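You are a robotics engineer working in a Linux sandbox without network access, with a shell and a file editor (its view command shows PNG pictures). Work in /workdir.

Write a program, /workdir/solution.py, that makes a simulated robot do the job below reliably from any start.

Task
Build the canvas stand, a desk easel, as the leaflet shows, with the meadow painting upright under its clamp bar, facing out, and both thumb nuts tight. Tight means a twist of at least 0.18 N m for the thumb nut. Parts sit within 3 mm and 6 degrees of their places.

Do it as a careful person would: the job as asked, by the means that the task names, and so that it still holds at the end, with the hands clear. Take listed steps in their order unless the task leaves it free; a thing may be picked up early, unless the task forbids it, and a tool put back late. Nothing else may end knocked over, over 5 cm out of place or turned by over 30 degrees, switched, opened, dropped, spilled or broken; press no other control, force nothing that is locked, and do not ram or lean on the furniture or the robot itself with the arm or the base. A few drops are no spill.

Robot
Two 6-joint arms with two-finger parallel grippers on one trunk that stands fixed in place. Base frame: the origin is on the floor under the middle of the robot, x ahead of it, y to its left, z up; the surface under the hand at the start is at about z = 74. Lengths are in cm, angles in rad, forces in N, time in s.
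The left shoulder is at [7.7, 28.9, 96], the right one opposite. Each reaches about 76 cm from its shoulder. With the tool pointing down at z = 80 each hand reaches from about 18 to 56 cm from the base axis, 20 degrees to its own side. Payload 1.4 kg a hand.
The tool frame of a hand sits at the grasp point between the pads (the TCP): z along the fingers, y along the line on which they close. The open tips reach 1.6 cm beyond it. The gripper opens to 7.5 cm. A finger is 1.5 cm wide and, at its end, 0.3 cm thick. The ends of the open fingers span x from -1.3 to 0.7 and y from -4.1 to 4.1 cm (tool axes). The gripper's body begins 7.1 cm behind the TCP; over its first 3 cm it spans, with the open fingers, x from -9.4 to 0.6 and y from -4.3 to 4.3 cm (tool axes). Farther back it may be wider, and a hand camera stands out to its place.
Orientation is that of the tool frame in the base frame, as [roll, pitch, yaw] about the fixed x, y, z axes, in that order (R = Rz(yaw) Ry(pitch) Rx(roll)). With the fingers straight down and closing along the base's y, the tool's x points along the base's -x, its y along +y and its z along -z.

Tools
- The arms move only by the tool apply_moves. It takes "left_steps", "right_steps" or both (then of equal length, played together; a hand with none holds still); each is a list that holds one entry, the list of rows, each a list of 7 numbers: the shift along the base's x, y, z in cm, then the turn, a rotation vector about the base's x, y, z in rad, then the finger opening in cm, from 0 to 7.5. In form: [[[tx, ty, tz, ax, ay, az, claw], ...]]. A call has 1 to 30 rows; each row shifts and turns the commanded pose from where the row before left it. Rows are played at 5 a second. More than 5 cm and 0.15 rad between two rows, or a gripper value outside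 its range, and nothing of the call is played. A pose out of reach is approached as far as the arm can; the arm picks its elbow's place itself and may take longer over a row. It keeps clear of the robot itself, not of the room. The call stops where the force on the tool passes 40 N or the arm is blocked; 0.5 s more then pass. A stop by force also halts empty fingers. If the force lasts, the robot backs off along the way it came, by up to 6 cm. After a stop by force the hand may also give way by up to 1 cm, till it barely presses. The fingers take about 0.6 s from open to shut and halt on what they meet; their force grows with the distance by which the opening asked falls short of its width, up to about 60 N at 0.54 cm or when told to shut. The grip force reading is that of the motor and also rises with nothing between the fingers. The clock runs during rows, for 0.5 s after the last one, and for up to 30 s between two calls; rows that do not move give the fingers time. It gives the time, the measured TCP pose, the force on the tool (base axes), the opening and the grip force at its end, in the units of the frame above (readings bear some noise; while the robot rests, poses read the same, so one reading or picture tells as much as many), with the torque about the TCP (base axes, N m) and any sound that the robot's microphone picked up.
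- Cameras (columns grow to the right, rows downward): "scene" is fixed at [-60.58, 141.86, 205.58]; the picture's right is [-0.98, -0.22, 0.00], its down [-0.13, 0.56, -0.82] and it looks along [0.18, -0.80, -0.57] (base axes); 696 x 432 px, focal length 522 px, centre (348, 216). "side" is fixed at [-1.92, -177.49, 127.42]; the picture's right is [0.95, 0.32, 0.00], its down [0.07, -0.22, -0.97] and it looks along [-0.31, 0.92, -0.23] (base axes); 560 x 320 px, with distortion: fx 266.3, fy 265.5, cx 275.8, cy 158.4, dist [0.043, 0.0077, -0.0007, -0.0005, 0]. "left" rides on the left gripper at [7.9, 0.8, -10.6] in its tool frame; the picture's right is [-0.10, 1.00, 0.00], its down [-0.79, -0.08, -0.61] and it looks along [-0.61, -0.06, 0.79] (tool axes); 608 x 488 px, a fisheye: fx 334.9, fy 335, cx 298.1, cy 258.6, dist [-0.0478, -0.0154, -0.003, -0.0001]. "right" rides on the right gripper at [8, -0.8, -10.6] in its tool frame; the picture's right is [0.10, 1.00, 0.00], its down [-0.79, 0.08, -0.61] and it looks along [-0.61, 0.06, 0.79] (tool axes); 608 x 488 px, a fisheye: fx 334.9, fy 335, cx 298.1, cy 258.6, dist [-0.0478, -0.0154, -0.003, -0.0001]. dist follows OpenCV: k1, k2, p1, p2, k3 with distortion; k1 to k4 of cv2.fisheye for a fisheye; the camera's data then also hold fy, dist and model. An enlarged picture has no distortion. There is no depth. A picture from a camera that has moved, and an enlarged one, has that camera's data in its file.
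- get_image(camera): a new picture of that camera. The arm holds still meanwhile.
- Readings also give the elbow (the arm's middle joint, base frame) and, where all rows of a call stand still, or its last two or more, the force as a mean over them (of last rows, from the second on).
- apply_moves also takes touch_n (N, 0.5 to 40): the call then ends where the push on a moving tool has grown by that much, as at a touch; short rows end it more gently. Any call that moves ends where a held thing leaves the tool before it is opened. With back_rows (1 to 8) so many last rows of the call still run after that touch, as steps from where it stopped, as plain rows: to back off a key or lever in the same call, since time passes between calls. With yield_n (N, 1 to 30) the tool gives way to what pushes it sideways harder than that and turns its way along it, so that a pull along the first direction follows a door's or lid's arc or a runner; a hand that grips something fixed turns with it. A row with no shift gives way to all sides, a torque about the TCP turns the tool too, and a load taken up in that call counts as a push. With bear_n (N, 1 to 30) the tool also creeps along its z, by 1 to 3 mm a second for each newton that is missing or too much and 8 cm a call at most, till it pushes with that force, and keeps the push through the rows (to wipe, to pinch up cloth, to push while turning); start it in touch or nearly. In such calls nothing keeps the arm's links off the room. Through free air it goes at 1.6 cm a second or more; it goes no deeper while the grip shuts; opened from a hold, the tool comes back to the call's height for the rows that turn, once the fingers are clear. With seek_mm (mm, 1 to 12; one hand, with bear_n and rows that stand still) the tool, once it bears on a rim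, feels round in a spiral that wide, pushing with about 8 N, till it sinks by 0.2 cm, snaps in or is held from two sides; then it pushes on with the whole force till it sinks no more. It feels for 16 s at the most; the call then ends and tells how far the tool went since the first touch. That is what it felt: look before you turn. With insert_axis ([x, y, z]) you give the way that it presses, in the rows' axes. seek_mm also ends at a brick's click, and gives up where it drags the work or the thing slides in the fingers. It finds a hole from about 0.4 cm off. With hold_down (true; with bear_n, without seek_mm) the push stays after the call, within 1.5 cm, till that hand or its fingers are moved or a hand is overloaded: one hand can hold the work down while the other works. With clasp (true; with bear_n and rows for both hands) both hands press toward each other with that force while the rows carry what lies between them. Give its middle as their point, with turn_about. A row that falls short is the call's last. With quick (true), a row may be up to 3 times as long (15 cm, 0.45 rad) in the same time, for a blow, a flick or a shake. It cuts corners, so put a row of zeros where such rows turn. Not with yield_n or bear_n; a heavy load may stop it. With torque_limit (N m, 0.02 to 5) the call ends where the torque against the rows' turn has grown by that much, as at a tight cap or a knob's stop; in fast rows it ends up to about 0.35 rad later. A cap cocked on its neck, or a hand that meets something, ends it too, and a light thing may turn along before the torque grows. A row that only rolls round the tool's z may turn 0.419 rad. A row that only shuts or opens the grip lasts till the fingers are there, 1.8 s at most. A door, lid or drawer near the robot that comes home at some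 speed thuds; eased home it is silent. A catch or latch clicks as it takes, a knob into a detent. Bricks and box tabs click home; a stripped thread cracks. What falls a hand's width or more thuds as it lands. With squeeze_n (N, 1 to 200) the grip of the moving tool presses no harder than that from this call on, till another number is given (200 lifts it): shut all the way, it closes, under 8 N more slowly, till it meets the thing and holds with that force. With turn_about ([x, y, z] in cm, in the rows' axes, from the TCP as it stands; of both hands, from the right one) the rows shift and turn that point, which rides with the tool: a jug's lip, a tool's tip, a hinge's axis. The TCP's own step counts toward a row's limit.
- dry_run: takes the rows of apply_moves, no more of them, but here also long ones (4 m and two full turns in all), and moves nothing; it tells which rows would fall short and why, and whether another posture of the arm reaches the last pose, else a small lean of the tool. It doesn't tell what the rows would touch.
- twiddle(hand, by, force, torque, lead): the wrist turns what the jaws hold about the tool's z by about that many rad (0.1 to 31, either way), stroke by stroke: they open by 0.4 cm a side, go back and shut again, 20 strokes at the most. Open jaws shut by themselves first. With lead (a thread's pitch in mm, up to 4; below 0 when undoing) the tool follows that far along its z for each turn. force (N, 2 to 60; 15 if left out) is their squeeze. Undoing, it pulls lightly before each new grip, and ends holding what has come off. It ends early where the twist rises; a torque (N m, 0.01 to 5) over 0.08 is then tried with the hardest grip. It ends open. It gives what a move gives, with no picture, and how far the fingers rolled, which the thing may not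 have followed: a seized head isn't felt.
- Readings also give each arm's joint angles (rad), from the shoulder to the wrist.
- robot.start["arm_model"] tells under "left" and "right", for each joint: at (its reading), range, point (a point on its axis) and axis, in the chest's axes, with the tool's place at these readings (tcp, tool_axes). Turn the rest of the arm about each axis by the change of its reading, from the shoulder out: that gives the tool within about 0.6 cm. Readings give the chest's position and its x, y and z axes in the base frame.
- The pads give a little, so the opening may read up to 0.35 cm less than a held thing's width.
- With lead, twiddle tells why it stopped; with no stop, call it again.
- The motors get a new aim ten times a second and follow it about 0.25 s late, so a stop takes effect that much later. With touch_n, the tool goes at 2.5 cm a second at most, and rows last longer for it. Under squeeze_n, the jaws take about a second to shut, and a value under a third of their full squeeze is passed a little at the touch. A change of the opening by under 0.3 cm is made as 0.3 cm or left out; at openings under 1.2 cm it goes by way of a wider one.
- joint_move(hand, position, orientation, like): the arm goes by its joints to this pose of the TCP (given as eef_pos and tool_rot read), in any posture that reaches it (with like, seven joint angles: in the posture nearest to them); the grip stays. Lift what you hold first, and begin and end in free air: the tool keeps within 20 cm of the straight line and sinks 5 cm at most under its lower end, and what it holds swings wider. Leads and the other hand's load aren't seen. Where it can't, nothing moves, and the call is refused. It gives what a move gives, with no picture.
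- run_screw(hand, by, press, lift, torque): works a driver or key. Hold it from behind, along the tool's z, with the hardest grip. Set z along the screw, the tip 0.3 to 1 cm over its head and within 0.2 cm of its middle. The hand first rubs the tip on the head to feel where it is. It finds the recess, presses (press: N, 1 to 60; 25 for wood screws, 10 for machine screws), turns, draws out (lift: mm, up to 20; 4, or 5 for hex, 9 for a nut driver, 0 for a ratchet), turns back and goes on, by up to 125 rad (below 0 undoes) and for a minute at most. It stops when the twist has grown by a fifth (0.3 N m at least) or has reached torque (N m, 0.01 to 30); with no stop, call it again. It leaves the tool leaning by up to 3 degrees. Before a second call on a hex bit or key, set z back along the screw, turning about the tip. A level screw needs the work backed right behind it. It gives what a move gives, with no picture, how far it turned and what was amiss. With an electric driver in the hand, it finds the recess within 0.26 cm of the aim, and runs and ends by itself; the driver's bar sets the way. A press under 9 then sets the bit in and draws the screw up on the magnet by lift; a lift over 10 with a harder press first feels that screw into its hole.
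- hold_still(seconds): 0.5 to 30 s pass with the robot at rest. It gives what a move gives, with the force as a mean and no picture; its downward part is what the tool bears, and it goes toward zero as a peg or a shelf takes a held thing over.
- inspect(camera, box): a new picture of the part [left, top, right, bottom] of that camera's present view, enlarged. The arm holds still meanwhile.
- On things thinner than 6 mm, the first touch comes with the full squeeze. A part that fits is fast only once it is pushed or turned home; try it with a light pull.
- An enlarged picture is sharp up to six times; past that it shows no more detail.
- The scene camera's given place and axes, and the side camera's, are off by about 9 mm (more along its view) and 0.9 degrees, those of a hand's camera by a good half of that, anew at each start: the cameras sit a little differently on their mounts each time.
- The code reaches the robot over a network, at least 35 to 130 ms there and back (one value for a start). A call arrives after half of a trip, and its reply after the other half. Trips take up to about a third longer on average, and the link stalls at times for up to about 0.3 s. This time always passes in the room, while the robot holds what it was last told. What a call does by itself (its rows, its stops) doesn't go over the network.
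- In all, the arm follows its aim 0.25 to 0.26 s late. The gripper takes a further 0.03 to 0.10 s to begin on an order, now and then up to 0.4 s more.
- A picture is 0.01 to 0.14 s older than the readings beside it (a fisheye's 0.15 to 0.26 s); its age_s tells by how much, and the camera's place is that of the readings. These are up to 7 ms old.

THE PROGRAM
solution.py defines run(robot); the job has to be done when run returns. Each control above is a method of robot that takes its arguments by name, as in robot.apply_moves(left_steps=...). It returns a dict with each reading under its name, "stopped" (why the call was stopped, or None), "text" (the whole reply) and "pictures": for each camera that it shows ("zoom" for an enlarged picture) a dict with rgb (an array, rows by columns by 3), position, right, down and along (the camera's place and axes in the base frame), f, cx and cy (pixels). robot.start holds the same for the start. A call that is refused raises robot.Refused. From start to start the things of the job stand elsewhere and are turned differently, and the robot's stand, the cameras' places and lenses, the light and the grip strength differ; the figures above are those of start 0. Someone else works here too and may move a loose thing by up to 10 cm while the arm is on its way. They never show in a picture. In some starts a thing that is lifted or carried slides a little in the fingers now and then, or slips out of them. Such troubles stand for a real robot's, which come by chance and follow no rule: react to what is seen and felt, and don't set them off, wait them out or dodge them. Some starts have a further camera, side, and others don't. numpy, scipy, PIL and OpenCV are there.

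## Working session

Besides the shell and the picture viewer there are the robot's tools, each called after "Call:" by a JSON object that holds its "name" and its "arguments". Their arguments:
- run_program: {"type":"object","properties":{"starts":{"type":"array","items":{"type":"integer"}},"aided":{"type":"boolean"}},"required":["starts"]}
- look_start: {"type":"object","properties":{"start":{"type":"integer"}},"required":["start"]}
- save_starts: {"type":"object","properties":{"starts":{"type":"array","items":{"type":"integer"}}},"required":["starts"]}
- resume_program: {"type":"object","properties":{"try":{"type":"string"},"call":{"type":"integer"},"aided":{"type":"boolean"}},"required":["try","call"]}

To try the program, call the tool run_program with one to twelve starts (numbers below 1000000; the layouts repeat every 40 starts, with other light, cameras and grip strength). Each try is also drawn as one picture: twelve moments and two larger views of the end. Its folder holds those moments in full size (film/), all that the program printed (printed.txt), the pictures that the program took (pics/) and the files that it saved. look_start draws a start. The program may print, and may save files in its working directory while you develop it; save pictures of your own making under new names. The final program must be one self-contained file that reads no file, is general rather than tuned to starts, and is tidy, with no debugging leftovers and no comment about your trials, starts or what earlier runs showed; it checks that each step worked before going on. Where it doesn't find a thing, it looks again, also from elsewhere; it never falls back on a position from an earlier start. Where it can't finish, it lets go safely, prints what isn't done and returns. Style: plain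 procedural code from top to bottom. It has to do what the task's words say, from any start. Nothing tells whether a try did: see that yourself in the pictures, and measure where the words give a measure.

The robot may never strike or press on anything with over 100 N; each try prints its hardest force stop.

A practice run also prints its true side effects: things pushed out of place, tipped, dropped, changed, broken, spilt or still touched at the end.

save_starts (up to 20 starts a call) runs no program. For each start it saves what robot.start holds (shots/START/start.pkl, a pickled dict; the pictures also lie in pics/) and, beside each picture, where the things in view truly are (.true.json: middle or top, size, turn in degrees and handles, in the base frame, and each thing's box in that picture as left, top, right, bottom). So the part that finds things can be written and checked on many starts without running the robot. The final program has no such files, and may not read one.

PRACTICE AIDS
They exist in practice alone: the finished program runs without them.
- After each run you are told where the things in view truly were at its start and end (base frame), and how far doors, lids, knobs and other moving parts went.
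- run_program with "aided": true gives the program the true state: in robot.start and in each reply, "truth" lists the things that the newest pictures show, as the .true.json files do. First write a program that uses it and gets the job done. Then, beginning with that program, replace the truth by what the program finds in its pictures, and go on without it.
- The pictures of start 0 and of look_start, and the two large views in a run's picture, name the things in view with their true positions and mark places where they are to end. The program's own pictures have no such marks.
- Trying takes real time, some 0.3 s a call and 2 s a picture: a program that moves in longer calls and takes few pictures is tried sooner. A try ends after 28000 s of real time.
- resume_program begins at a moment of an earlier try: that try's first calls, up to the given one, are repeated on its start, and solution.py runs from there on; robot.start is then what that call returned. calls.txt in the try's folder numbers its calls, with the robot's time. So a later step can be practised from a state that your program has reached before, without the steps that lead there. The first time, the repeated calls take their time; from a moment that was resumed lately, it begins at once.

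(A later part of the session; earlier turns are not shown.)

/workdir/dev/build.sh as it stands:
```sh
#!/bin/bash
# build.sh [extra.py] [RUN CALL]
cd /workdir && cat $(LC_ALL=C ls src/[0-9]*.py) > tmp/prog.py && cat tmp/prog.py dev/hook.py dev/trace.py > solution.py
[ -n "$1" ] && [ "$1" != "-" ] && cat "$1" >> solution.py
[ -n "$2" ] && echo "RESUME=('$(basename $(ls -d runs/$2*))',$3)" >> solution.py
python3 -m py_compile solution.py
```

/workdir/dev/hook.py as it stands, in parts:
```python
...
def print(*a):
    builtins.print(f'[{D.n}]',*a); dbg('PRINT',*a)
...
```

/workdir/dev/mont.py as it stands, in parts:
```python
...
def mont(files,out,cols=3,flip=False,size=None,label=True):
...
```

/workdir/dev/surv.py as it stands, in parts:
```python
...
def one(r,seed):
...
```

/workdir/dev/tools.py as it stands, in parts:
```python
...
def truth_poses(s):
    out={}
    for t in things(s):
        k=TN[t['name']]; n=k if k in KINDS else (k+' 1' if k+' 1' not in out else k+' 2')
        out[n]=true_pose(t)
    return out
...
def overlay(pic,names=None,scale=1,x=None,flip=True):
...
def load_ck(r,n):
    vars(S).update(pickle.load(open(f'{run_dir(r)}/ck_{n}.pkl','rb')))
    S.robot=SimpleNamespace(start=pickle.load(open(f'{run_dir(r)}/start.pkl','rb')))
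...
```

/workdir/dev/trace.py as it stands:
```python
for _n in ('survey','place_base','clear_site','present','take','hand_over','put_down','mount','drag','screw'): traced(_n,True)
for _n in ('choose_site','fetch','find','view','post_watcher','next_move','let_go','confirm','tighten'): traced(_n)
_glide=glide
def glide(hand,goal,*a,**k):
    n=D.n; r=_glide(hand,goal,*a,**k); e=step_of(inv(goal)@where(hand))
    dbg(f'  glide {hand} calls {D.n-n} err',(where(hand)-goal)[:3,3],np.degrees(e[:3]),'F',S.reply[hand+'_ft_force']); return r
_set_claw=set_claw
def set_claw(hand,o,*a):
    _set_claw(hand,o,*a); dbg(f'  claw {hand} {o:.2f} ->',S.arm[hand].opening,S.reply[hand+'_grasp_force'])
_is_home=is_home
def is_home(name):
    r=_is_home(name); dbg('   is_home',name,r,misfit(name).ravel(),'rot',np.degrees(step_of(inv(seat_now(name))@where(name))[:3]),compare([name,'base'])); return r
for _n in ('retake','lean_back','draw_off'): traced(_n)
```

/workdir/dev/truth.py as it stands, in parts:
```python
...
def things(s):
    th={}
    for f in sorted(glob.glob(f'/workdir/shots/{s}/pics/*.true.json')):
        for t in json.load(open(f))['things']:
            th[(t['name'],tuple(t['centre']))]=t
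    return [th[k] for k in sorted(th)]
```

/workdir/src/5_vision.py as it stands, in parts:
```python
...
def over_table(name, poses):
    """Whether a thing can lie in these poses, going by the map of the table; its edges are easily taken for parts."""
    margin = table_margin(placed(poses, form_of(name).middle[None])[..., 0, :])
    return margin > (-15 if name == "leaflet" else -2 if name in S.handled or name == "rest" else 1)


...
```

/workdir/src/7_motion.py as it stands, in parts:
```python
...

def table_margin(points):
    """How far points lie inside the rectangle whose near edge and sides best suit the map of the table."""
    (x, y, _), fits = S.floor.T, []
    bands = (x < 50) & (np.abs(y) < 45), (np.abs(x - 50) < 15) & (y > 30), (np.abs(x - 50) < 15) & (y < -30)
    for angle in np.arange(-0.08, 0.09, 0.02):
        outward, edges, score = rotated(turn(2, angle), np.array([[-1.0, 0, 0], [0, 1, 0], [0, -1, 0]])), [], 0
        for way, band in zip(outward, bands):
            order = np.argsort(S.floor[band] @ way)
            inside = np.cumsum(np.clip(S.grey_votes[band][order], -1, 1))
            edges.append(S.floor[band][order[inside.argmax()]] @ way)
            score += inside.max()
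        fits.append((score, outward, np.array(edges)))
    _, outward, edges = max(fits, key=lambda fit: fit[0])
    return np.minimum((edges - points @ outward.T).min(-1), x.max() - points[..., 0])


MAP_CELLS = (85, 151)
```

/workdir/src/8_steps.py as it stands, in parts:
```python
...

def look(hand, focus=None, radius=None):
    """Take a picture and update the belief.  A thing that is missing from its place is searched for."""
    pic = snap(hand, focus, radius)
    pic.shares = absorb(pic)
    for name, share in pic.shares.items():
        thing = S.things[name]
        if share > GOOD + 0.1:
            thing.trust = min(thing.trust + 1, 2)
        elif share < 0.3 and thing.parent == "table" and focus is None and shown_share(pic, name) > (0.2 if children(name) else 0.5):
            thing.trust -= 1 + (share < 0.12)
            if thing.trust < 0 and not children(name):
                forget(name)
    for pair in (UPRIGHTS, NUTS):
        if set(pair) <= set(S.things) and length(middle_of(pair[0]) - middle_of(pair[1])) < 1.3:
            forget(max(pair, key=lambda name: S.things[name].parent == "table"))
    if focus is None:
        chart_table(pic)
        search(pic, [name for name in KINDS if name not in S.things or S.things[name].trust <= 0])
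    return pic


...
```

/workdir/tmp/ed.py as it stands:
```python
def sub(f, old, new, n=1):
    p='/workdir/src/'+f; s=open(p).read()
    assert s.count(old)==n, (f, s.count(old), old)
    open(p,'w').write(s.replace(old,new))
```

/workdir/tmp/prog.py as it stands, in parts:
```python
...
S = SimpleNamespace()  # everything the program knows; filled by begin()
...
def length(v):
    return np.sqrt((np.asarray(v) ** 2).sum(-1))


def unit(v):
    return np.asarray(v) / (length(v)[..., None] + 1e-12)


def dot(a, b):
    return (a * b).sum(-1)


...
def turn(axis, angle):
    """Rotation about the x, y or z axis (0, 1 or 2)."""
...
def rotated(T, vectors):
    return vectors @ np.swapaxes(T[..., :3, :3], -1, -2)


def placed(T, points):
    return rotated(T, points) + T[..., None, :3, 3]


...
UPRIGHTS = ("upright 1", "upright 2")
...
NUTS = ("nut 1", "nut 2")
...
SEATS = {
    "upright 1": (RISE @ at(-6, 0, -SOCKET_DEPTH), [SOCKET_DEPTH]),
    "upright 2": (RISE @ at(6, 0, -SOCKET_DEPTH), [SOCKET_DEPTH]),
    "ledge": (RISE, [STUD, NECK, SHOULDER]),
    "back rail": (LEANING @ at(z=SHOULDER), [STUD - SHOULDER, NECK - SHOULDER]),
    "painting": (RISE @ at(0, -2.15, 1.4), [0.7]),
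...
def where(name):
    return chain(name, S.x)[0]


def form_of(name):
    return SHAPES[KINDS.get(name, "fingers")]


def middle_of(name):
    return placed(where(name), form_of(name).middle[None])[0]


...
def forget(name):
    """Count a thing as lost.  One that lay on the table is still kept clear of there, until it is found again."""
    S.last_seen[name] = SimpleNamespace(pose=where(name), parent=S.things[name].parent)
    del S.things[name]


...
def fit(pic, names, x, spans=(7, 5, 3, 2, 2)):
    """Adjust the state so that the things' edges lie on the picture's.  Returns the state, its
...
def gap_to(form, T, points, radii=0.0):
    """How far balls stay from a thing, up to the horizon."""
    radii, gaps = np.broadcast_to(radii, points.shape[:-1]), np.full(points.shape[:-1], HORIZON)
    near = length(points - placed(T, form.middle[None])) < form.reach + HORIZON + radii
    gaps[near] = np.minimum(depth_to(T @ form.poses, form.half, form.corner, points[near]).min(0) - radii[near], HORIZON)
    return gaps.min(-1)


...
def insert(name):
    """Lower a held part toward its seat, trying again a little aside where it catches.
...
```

```bash
cd /workdir && python3 - <<'E'
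p='src/7_motion.py'; s=open(p).read()
i=s.index('def table_margin'); j=s.index('MAP_CELLS = (85')
s=s[:i]+'''def table_edges():
    """Outward normals and offsets of the table's near edge and its sides, fitted to the map."""
    (x, y, _), fits = S.floor.T, []
    bands = (x < 50) & (np.abs(y) < 45), (np.abs(x - 50) < 15) & (y > 30), (np.abs(x - 50) < 15) & (y < -30)
    for angle in np.arange(-0.08, 0.09, 0.02):
        outward, offsets, score = rotated(turn(2, angle), np.array([[-1.0, 0, 0], [0, 1, 0], [0, -1, 0]])), [], 0
        for way, band in zip(outward, bands):
            order = np.argsort(S.floor[band] @ way)
            inside = np.cumsum(np.clip(S.grey_votes[band][order], -1, 1))
            offsets.append(S.floor[band][order[inside.argmax()]] @ way)
            score += inside.max()
        fits.append((score, outward, np.array(offsets)))
    return max(fits, key=lambda fit: fit[0])[1:]


def table_margin(points):
    """How far points lie inside the table's edges and inside the outline of what has been seen of its top."""
    top = cv2.morphologyEx((S.grey_votes > 0.1).reshape(MAP_CELLS).astype(np.uint8), cv2.MORPH_OPEN, np.ones((5, 5)))
    patch = cv2.connectedComponents(top)[1].ravel()
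    inside = S.floor[np.isin(patch, patch[(patch > 0) & (np.abs(S.floor[:, :2] - (50, 0)) < (12, 45)).all(1)]), :2]
    corners = cv2.convexHull(inside.astype(np.float32))[:, 0]
    inward, (outward, offsets) = unit(np.roll(corners, -1, 0) - corners)[:, ::-1] * (-1, 1), table_edges()
    return np.minimum((points[..., :2] @ inward.T - dot(corners, inward)).min(-1), (offsets - points @ outward.T).min(-1))


'''+s[j:]
open(p,'w').write(s)
E
bash dev/build.sh; export OMP_NUM_THREADS=1; (python3 dev/surv.py 0 028_start48 028_start51 & python3 dev/surv.py 1 028_start48 028_start51; wait); cat dev/surv.py
```

```text
028_start48 0 q 0.79 bad 0.06 rms 0.18 abs 1.3 head rail:74.7 head rail:44deg 24s
028_start48 1 q 0.79 bad 0.07 rms 0.18 abs 0.9 head rail:74.7 head rail:44deg 25s
028_start51 0 q 0.83 bad 0.03 rms 0.13 abs 2.3  42s
028_start51 1 q 0.81 bad 0.04 rms 0.13 abs 1.0 upright 1:18.6 upright 1:84deg 41s
import sys,re; sys.path.insert(0,'/workdir/dev')
from tools import *
RUNS=[os.path.basename(r) for r in sorted(glob.glob('/workdir/runs/027*')+glob.glob('/workdir/runs/028*')+glob.glob('/workdir/runs/024*')+['/workdir/runs/023_start15'])]
def shots_of(r):
    d=run_dir(r)
    if os.path.exists(d+'/shots.pkl'): return [s[:3] for s in pickle.load(open(d+'/shots.pkl','rb'))]
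    end=int(re.search(r'\[\s*(\d+)[^\]]*\] < survey',open(d+'/dbg.txt').read()).group(1)); out=[]
    for n in st_list(r):
        if n<=end:
            h,lens,st,_,_=pickle.load(open(f'{d}/st/{n:04d}.pkl','rb')); out.append((h,lens,{g:(st['arm'][g].joints,st['arm'][g].opening) for g in HANDS}))
    return out
def errors(r):
    tp=truth_poses(int(r.split('start')[1])%40); A,B,N,ang=[],[],[],{}
    for n in S.things:
        c=[m for m in tp if KINDS[m]==KINDS[n]]
        if not c: continue
        mid=lambda m:placed(tp[m],form_of(m).middle[None])[0]
        m=min(c,key=lambda m:length(mid(m)-middle_of(n))); A.append(middle_of(n)[:2]); B.append(mid(m)[:2]); N.append(n)
        ang[n]=min(apart(where(n)@tw,tp[m])[1] for tw in form_of(n).twins) if not form_of(n).round else 0
    A,B=np.array(A),np.array(B); k=np.array([n!='leaflet' for n in N])&(length(A-B)<5)
    a,b=A[k]-A[k].mean(0),B[k]-B[k].mean(0); th=np.arctan2((a[:,0]*b[:,1]-a[:,1]*b[:,0]).sum(),dot(a,b).sum()); R=turn(2,th)[:2,:2]
    e=length((A-A[k].mean(0))@R.T+B[k].mean(0)-B)
    dup=[p for p in(UPRIGHTS,NUTS) if all(n in S.things for n in p) and length(middle_of(p[0])-middle_of(p[1]))<1.5]
    return f"rms {np.sqrt(np.mean(np.minimum(e[k],3)**2)):.2f} abs {length((A-B)[k]).max():.1f} "+' '.join([f'{n}:{v:.1f}' for n,v in zip(N,e) if v>(2 if n=='leaflet' else 0.6)]+[f'{n}:{np.degrees(v):.0f}deg' for n,v in ang.items() if v>0.15]+[f'MISSING {n}' for n in KINDS if n not in S.things]+[f'DUP {p[0]}' for p in dup])
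def one(r,seed):
    rob=SimpleNamespace(start=pickle.load(open(f'{run_dir(r)}/start.pkl','rb'))); begin(rob); S.random=np.random.default_rng(seed); t=time.time()
    for h in HANDS:
        pic=prepare(h,rob.start['pictures'][h]); commit(*fit(pic,[h],S.x,(28,20,14,9,6,4,3,2))[:2])
    sh=[]
    for h,lens,arms in shots_of(r):
        for g in HANDS: note_joints(g,arms[g][0]); S.arm[g].opening=arms[g][1]
        G.snap=lambda *a: prepare(h,lens)
        sh.append(G.look(h).shares)
    v=[x for s in sh for n,x in s.items() if n!='leaflet']
    print(r,seed,f'q {np.mean(v):.2f} bad {np.mean(np.array(v)<GOOD):.2f}',errors(r),f'{time.time()-t:.0f}s',flush=True)
if __name__=='__main__':
    for r in sys.argv[2:]: one(r,int(sys.argv[1]))
```

```bash
cd /workdir && cat > tmp/sv1.py <<'E'
import sys; sys.path.insert(0,'/workdir/dev')
from surv import *
r,seed,name=sys.argv[1],int(sys.argv[2]),sys.argv[3]
_l=G.look; ims=[]
def lk(h):
    pic=_l(h); o,f=G.table_edges()
    print(h,'edges',f.round(1),round(o[1,0],2),[(n,middle_of(n).round(1),S.things[n].trust,round(pic.shares.get(n,-1),2)) for n in S.things if n.startswith(name)])
    ims.append(cv2.resize(overlay(pic),None,fx=.65,fy=.65)); return pic
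G.look=lk
one(r,seed); print([(n,T[:3,3]) for n,T in truth_poses(int(r.split('start')[1])%40).items() if n.startswith(name)]); mont(ims,sys.argv[4],4)
E
export OMP_NUM_THREADS=1; (python3 tmp/sv1.py 028_start48 0 head tmp/a.png > tmp/o1.txt & python3 tmp/sv1.py 028_start51 1 upright tmp/b.png > tmp/o2.txt; wait); cat tmp/o1.txt tmp/o2.txt | sed 's/np.float64//g; s/array//g'
```

```text
left edges [-49.7  46.7  55.1] 0.08 [('head rail', ([66.1, 39.1, 74.6]), 0, -1)]
left edges [-27.5  65.9  60. ] -0.04 [('head rail', ([67.2, 37.5, 74.6]), 1, (0.6))]
left edges [-27.5  65.5  60. ] -0.04 [('head rail', ([67.5, 36.8, 74.6]), 1, -1)]
left edges [-27.7  66.8  59. ] -0.02 [('head rail', ([67.5, 37.1, 74.6]), 1, -1)]
left edges [-27.7  66.8  59.2] -0.02 [('head rail', ([67.5, 36.9, 74.6]), 1, (0.12))]
left edges [-27.5  66.8  59.2] -0.02 [('head rail', ([67.4, 37. , 74.6]), 2, (0.87))]
left edges [-27.5  66.8  59.2] -0.02 [('head rail', ([67.3, 37.2, 74.6]), 2, -1)]
right edges [-27.7  66.8  59.2] -0.02 [('head rail', ([67.5, 36.9, 74.6]), 2, (0.36))]
right edges [-27.7  67.   59.3] -0.02 [('head rail', ([67.7, 36.5, 74.6]), 2, (0.65))]
right edges [-28.  67.  58.] -0.0 [('head rail', ([67.8, 36.4, 74.6]), 2, (0.63))]
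right edges [-28.  67.  58.] -0.0 [('head rail', ([67.8, 36.4, 74.6]), 2, (0.82))]
right edges [-28.  67.  58.] -0.0 [('head rail', ([67.7, 36.4, 74.6]), 2, (0.5))]
right edges [-28.  67.  58.] -0.0 [('head rail', ([67.7, 36.4, 74.6]), 2, -1)]
right edges [-28.  67.  58.] -0.0 [('head rail', ([67.6, 36.5, 74.6]), 2, (0.25))]
028_start48 0 q 0.79 bad 0.06 rms 0.18 abs 1.3 head rail:74.7 head rail:44deg 23s
[('head rail', ([ 39.1  , -31.7  ,  73.991]))]
left edges [-49.7  56.9  57.1] 0.08 []
left edges [-48.9  68.   57.6] 0.08 [('upright 1', ([53.7, -1.6, 74.6]), 0, -1)]
left edges [-49.   67.   57.6] 0.08 [('upright 1', ([54. , -1.2, 74.6]), 1, (0.56))]
left edges [-22.7  61.5  63.5] -0.04 [('upright 1', ([54.1, -0.8, 74.6]), 1, (0.31)), ('upright 2', ([44.1, 18.2, 74.6]), 0, -1)]
left edges [-22.7  61.5  63.5] -0.04 [('upright 1', ([54.4, -0.5, 74.6]), 1, (0.49)), ('upright 2', ([44.4, 18.4, 74.6]), 1, (0.88))]
left edges [-22.8  62.8  62.3] -0.02 [('upright 1', ([54.7, -0.1, 74.6]), 2, (0.56)), ('upright 2', ([44.5, 18.7, 74.6]), 2, (0.6))]
left edges [-22.9  62.8  62.3] -0.02 [('upright 1', ([54.5, -0.1, 74.6]), 2, -1), ('upright 2', ([44.5, 18.7, 74.6]), 2, (0.9))]
right edges [-22.9  62.8  62.3] -0.02 [('upright 1', ([54.5, -0.1, 74.6]), 2, (0.16)), ('upright 2', ([44.5, 18.7, 74.6]), 2, (0.96))]
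right edges [-22.9  63.   62.3] -0.02 [('upright 1', ([54. , -0.5, 74.6]), 2, (0.48)), ('upright 2', ([44.2, 18.5, 74.6]), 2, (0.92))]
right edges [-22.9  63.   62.3] -0.02 [('upright 1', ([54. , -0.6, 74.6]), 2, (0.46)), ('upright 2', ([44.1, 18.5, 74.6]), 2, (0.95))]
right edges [-22.9  62.8  62.3] -0.02 [('upright 1', ([53.5,  2.3, 74.6]), 2, (0.88)), ('upright 2', ([44.1, 18.4, 74.6]), 2, (0.95))]
right edges [-22.9  62.9  62.3] -0.02 [('upright 1', ([53.6,  2.3, 74.6]), 2, (0.12)), ('upright 2', ([44.2, 18.4, 74.6]), 2, (0.91))]
right edges [-22.9  62.9  63. ] -0.02 [('upright 1', ([53.6,  2.2, 74.6]), 2, (0.66)), ('upright 2', ([44.2, 18.4, 74.6]), 2, (0.85))]
right edges [-22.8  63.   63. ] -0.02 [('upright 1', ([53.7,  2.3, 74.6]), 2, -1), ('upright 2', ([44.2, 18.4, 74.6]), 2, (0.91))]
028_start51 1 q 0.81 bad 0.04 rms 0.13 abs 1.0 upright 1:18.6 upright 1:84deg 38s
[('upright 1', ([31.95, 22.  , 74.6 ])), ('upright 2', ([32.452, 17.902, 74.6  ]))]
```

View /workdir/tmp/a.png

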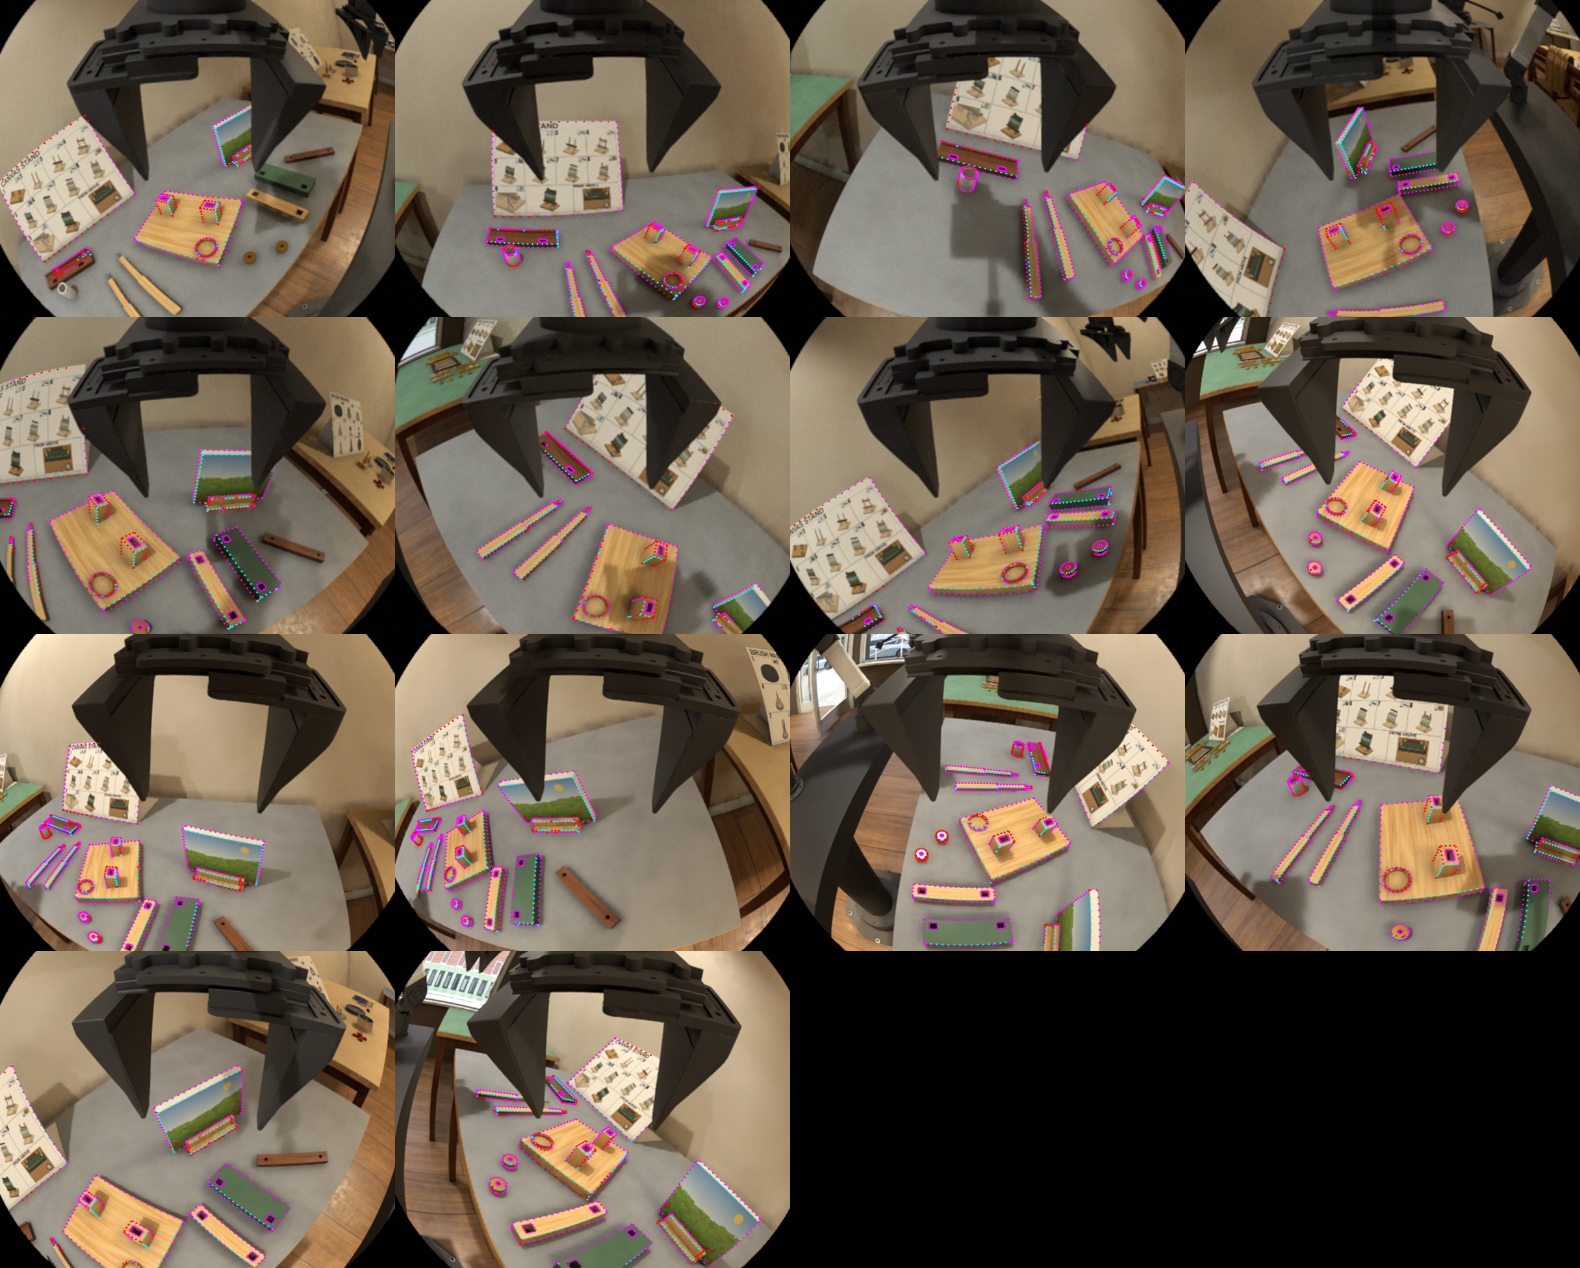

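```bash
cd /workdir && grep -n "def gap_to" -A12 src/6_planning.py; grep -n "def forget" -A10 src/4_estimate.py; grep -n "def shape" -A32 src/2_shapes.py | head -60
```

```text
33:def gap_to(form, T, points, radii=0.0):
34-    """How far balls stay from a thing, up to the horizon."""
35-    radii, gaps = np.broadcast_to(radii, points.shape[:-1]), np.full(points.shape[:-1], HORIZON)
36-    near = length(points - placed(T, form.middle[None])) < form.reach + HORIZON + radii
37-    gaps[near] = np.minimum(depth_to(T @ form.poses, form.half, form.corner, points[near]).min(0) - radii[near], HORIZON)
38-    return gaps.min(-1)
39-
40-
41-def arm_gap(hand, joints, opening, world):
42-    """How far an arm stays from the table, the trunk and the things."""
43-    centres, radii = ball_centres(hand, joints, opening)[..., OUTER_BALLS, :], (BALL_RADII + BALL_SLACK)[OUTER_BALLS]
44-    as_read = arm_frames(S.arm[hand].root, joints - S.x[ARM_SLOT[hand]][:6])[-1]  # the robot's own guard goes by this
45-    gaps = [(centres[..., 2] - TABLE_Z - radii + FLOOR_CREDIT[OUTER_BALLS]).min(-1), gap_to(TRUNK, EYE, centres, radii),
118:def forget(name):
119-    """Count a thing as lost.  One that lay on the table is still kept clear of there, until it is found again."""
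120-    S.last_seen[name] = SimpleNamespace(pose=where(name), parent=S.things[name].parent)
121-    del S.things[name]
122-
123-
124-def commit(x, P):
125-    S.x, S.P = x.copy(), (P + P.T) / 2
126-    for name, thing in S.things.items():
127-        thing.pose = thing.pose @ nudge(S.x[SLOT[name]])
128-        S.x[SLOT[name]] = 0
81:def shape(solids, marks=(), lies=(EYE,), twins=(EYE,), flip=None):
82-    """A rigid thing.  lies: the ways it can rest on the table, the usual one first;
83-    twins: the turns that leave it unchanged; flip: a turn that leaves it looking much the same."""
84-    form = SimpleNamespace(poses=np.array([s.pose for s in solids]), half=np.array([s.half for s in solids]),
85-                           corner=np.array([s.corner for s in solids]), twins=np.array(twins), flip=flip)
86-    rows = np.array([row for s in solids for row in s.rows])
87-    tips = rows[:, :3] + rows[:, 15:16] * unit(rows[:, 9:12] + rows[:, 12:15])
88-    form.skin = tips
89-    for k in (9, 12):
90-        beyond = tips + 0.2 * rows[:, k:k + 3] - 0.1 * rows[:, 21 - k:24 - k]
91-        keep = depth_to(form.poses, form.half, form.corner, beyond).min(0) > 0
92-        rows, tips = rows[keep], tips[keep]
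93-    rows = np.vstack([rows, *marks])
94-    form.centre, form.tangent, form.out, form.face, form.other = rows[:, :15].reshape(-1, 5, 3).swapaxes(0, 1)
95-    form.radius, form.colour = rows[:, 15], rows[:, 16].astype(int)
96-    form.middle = (form.skin.min(0) + form.skin.max(0)) / 2
97-    form.reach = length(form.skin - form.middle).max()
98-    form.round = len(twins) > 2
99-    form.lies = [on_table(form, way) for way in lies]
100-    return form
101-
102-
103-def on_table(form, way):
104-    """The pose of a thing that is turned this way and touches the table with its middle over the origin."""
105-    middle = rotated(way, form.middle)
106-    return at(-middle[0], -middle[1], TABLE_Z - rotated(way, form.skin)[:, 2].min()) @ way
107-
108-
109-def bar(size, offset, hole, colour, extra=(), **traits):
110-    """A cross bar; its origin is on the underside, midway between the two holes."""
111-    marks = []
112-    for x, (z, face) in ((x, top) for x in (-6, 6) for top in ((size[2], Z), (0, -Z))):
113-        if len(hole) == 2:
```

```bash
cd /workdir && python3 - <<'E'
import sys; sys.path.insert(0,'tmp')
from ed import sub
p='src/7_motion.py'; s=open(p).read()
i=s.index('def table_edges'); j=s.index('MAP_CELLS = (85')
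s=s[:i]+'''def seen_margin(points):
    """How far points lie inside the outline of all that has looked like the table top."""
    top = cv2.morphologyEx((S.grey_votes > 0.1).reshape(MAP_CELLS).astype(np.uint8), cv2.MORPH_OPEN, np.ones((5, 5)))
    patch = cv2.connectedComponents(top)[1].ravel()
    inside = S.floor[np.isin(patch, patch[(patch > 0) & (np.abs(S.floor[:, :2] - (50, 0)) < (12, 45)).all(1)]), :2]
    corners = cv2.convexHull(inside.astype(np.float32))[:, 0]
    inward = unit(np.roll(corners, -1, 0) - corners)[:, ::-1] * (-1, 1)
    return (points[..., :2] @ inward.T - dot(corners, inward)).min(-1)


def table_margin(points):
    """How far points lie inside the table's near edge and its sides, which are fitted to the map."""
    (x, y, _), fits = S.floor.T, []
    bands = (x < 50) & (np.abs(y) < 45), (np.abs(x - 50) < 15) & (y > 30), (np.abs(x - 50) < 15) & (y < -30)
    for angle in np.arange(-0.08, 0.09, 0.02):
        outward, offsets, score = rotated(turn(2, angle), np.array([[-1.0, 0, 0], [0, 1, 0], [0, -1, 0]])), [], 0
        for way, band in zip(outward, bands):
            order = np.argsort(S.floor[band] @ way)
            inside = np.cumsum(np.clip(S.grey_votes[band][order], -0.6, 1))
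            offsets.append(S.floor[band][order[inside.argmax()]] @ way)
            score += inside.max()
        fits.append((score, outward, np.array(offsets)))
    _, outward, offsets = max(fits, key=lambda fit: fit[0])
    return np.minimum((offsets - points @ outward.T).min(-1), seen_margin(points))


'''+s[j:]
open(p,'w').write(s)
sub('5_vision.py','margin = table_margin(placed(poses, form_of(name).middle','margin = seen_margin(placed(poses, form_of(name).middle')
sub('8_steps.py','''    for pair in (UPRIGHTS, NUTS):
        if set(pair) <= set(S.things) and length(middle_of(pair[0]) - middle_of(pair[1])) < 1.3:
            forget(max(pair, key=lambda name: S.things[name].parent == "table"))
    if focus is None:''','''    drop_doubles()
    if focus is None:''')
sub('8_steps.py','''def look(hand, focus=None, radius=None):''','''def drop_doubles():
    """Two things cannot be in one place; a small one may be mistaken for its twin or for a piece of a bigger one."""
    for pair in (UPRIGHTS, NUTS):
        if set(pair) <= set(S.things) and length(middle_of(pair[0]) - middle_of(pair[1])) < 1.3:
            forget(max(pair, key=lambda name: S.things[name].parent == "table"))
    lying = [name for name in ("base", *SEATS) if name in S.things and S.things[name].parent == "table"]
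    lying.sort(key=lambda name: form_of(name).half.prod(1).sum())
    for k, name in enumerate(lying):
        if any(gap_to(form_of(bigger), where(bigger), middle_of(name)[None]) < -0.2 for bigger in lying[k + 1:]):
            forget(name)


def look(hand, focus=None, radius=None):''')
E
bash dev/build.sh; export OMP_NUM_THREADS=1; sed -i 's/G.table_edges()/(np.zeros((3,3)),np.zeros(3))/' tmp/sv1.py
cat > tmp/sv2.py <<'E'
import sys; sys.path.insert(0,'/workdir/dev')
from surv import *
_s=G.seen_margin
G.seen_margin=lambda p: np.minimum(_s(p), p[...,0]-(49.7 if np.abs(S.grey_votes).max()<0.7 else 0))
for r in sys.argv[2:]: one(r,int(sys.argv[1]))
E
(python3 tmp/sv2.py 0 028_start48 028_start51 028_start50 & python3 tmp/sv2.py 1 028_start48 028_start51 028_start52; wait); a=""; for r in runs/033_start*; do n=$(ls $r/ck_* | sed 's/.*ck_//; s/.pkl//' | sort -n | sed -n 2p); a="$a $(basename $r):$n"; done; python3 - $a <<'E'
import sys; sys.path.insert(0,'dev')
from tools import *
for a in sys.argv[1:]:
    r,n=a.split(':'); load_ck(r,int(n)); print(r,table_margin(np.array([[35,0,74.],[50,50,74],[50,-50,74]])).round(1),seen_margin(np.array([[35,0,74.],[50,50,74],[50,-50,74]])).round(1))
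E
```

```text
028_start48 1 q 0.81 bad 0.04 rms 0.19 abs 1.1  21s
028_start48 0 q 0.82 bad 0.04 rms 0.18 abs 1.2  22s
028_start51 0 q 0.85 bad 0.02 rms 0.13 abs 3.2  27s
028_start51 1 q 0.84 bad 0.02 rms 0.13 abs 0.9  29s
028_start50 0 q 0.83 bad 0.05 rms 0.19 abs 4.7  25s
028_start52 1 q 0.82 bad 0.03 rms 0.16 abs 0.9  26s
033_start12 [12.5  9.  16.5] [12.5  9.  16.5]
033_start13 [ 9.9  8.7 17.9] [ 9.9  8.7 17.9]
033_start16 [ 3.8 13.  12. ] [ 3.8 15.8 12. ]
033_start17 [-0.8  1.4 15.6] [-0.8  2.1 15.6]
033_start19 [12.8 12.  14. ] [12.8 12.  14. ]
033_start2 [ 3.  4. 18.] [ 3.   6.7 18. ]
033_start3 [13.9 -1.  25. ] [13.9  8.7 25. ]
033_start35 [ 6. 17.  7.] [ 6.  20.3  7.3]
033_start6 [ 7. 18.  7.] [ 7.6 20.4  7.3]
033_start8 [ 7.8 18.8  7. ] [ 7.8 20.4  7. ]
```

```bash
cd /workdir && bash dev/build.sh && tail -2 solution.py | cut -c1-80
```

```text
    r=_is_home(name); dbg('   is_home',name,r,misfit(name).ravel(),'rot',np.degr
for _n in ('retake','lean_back','draw_off'): traced(_n)
```

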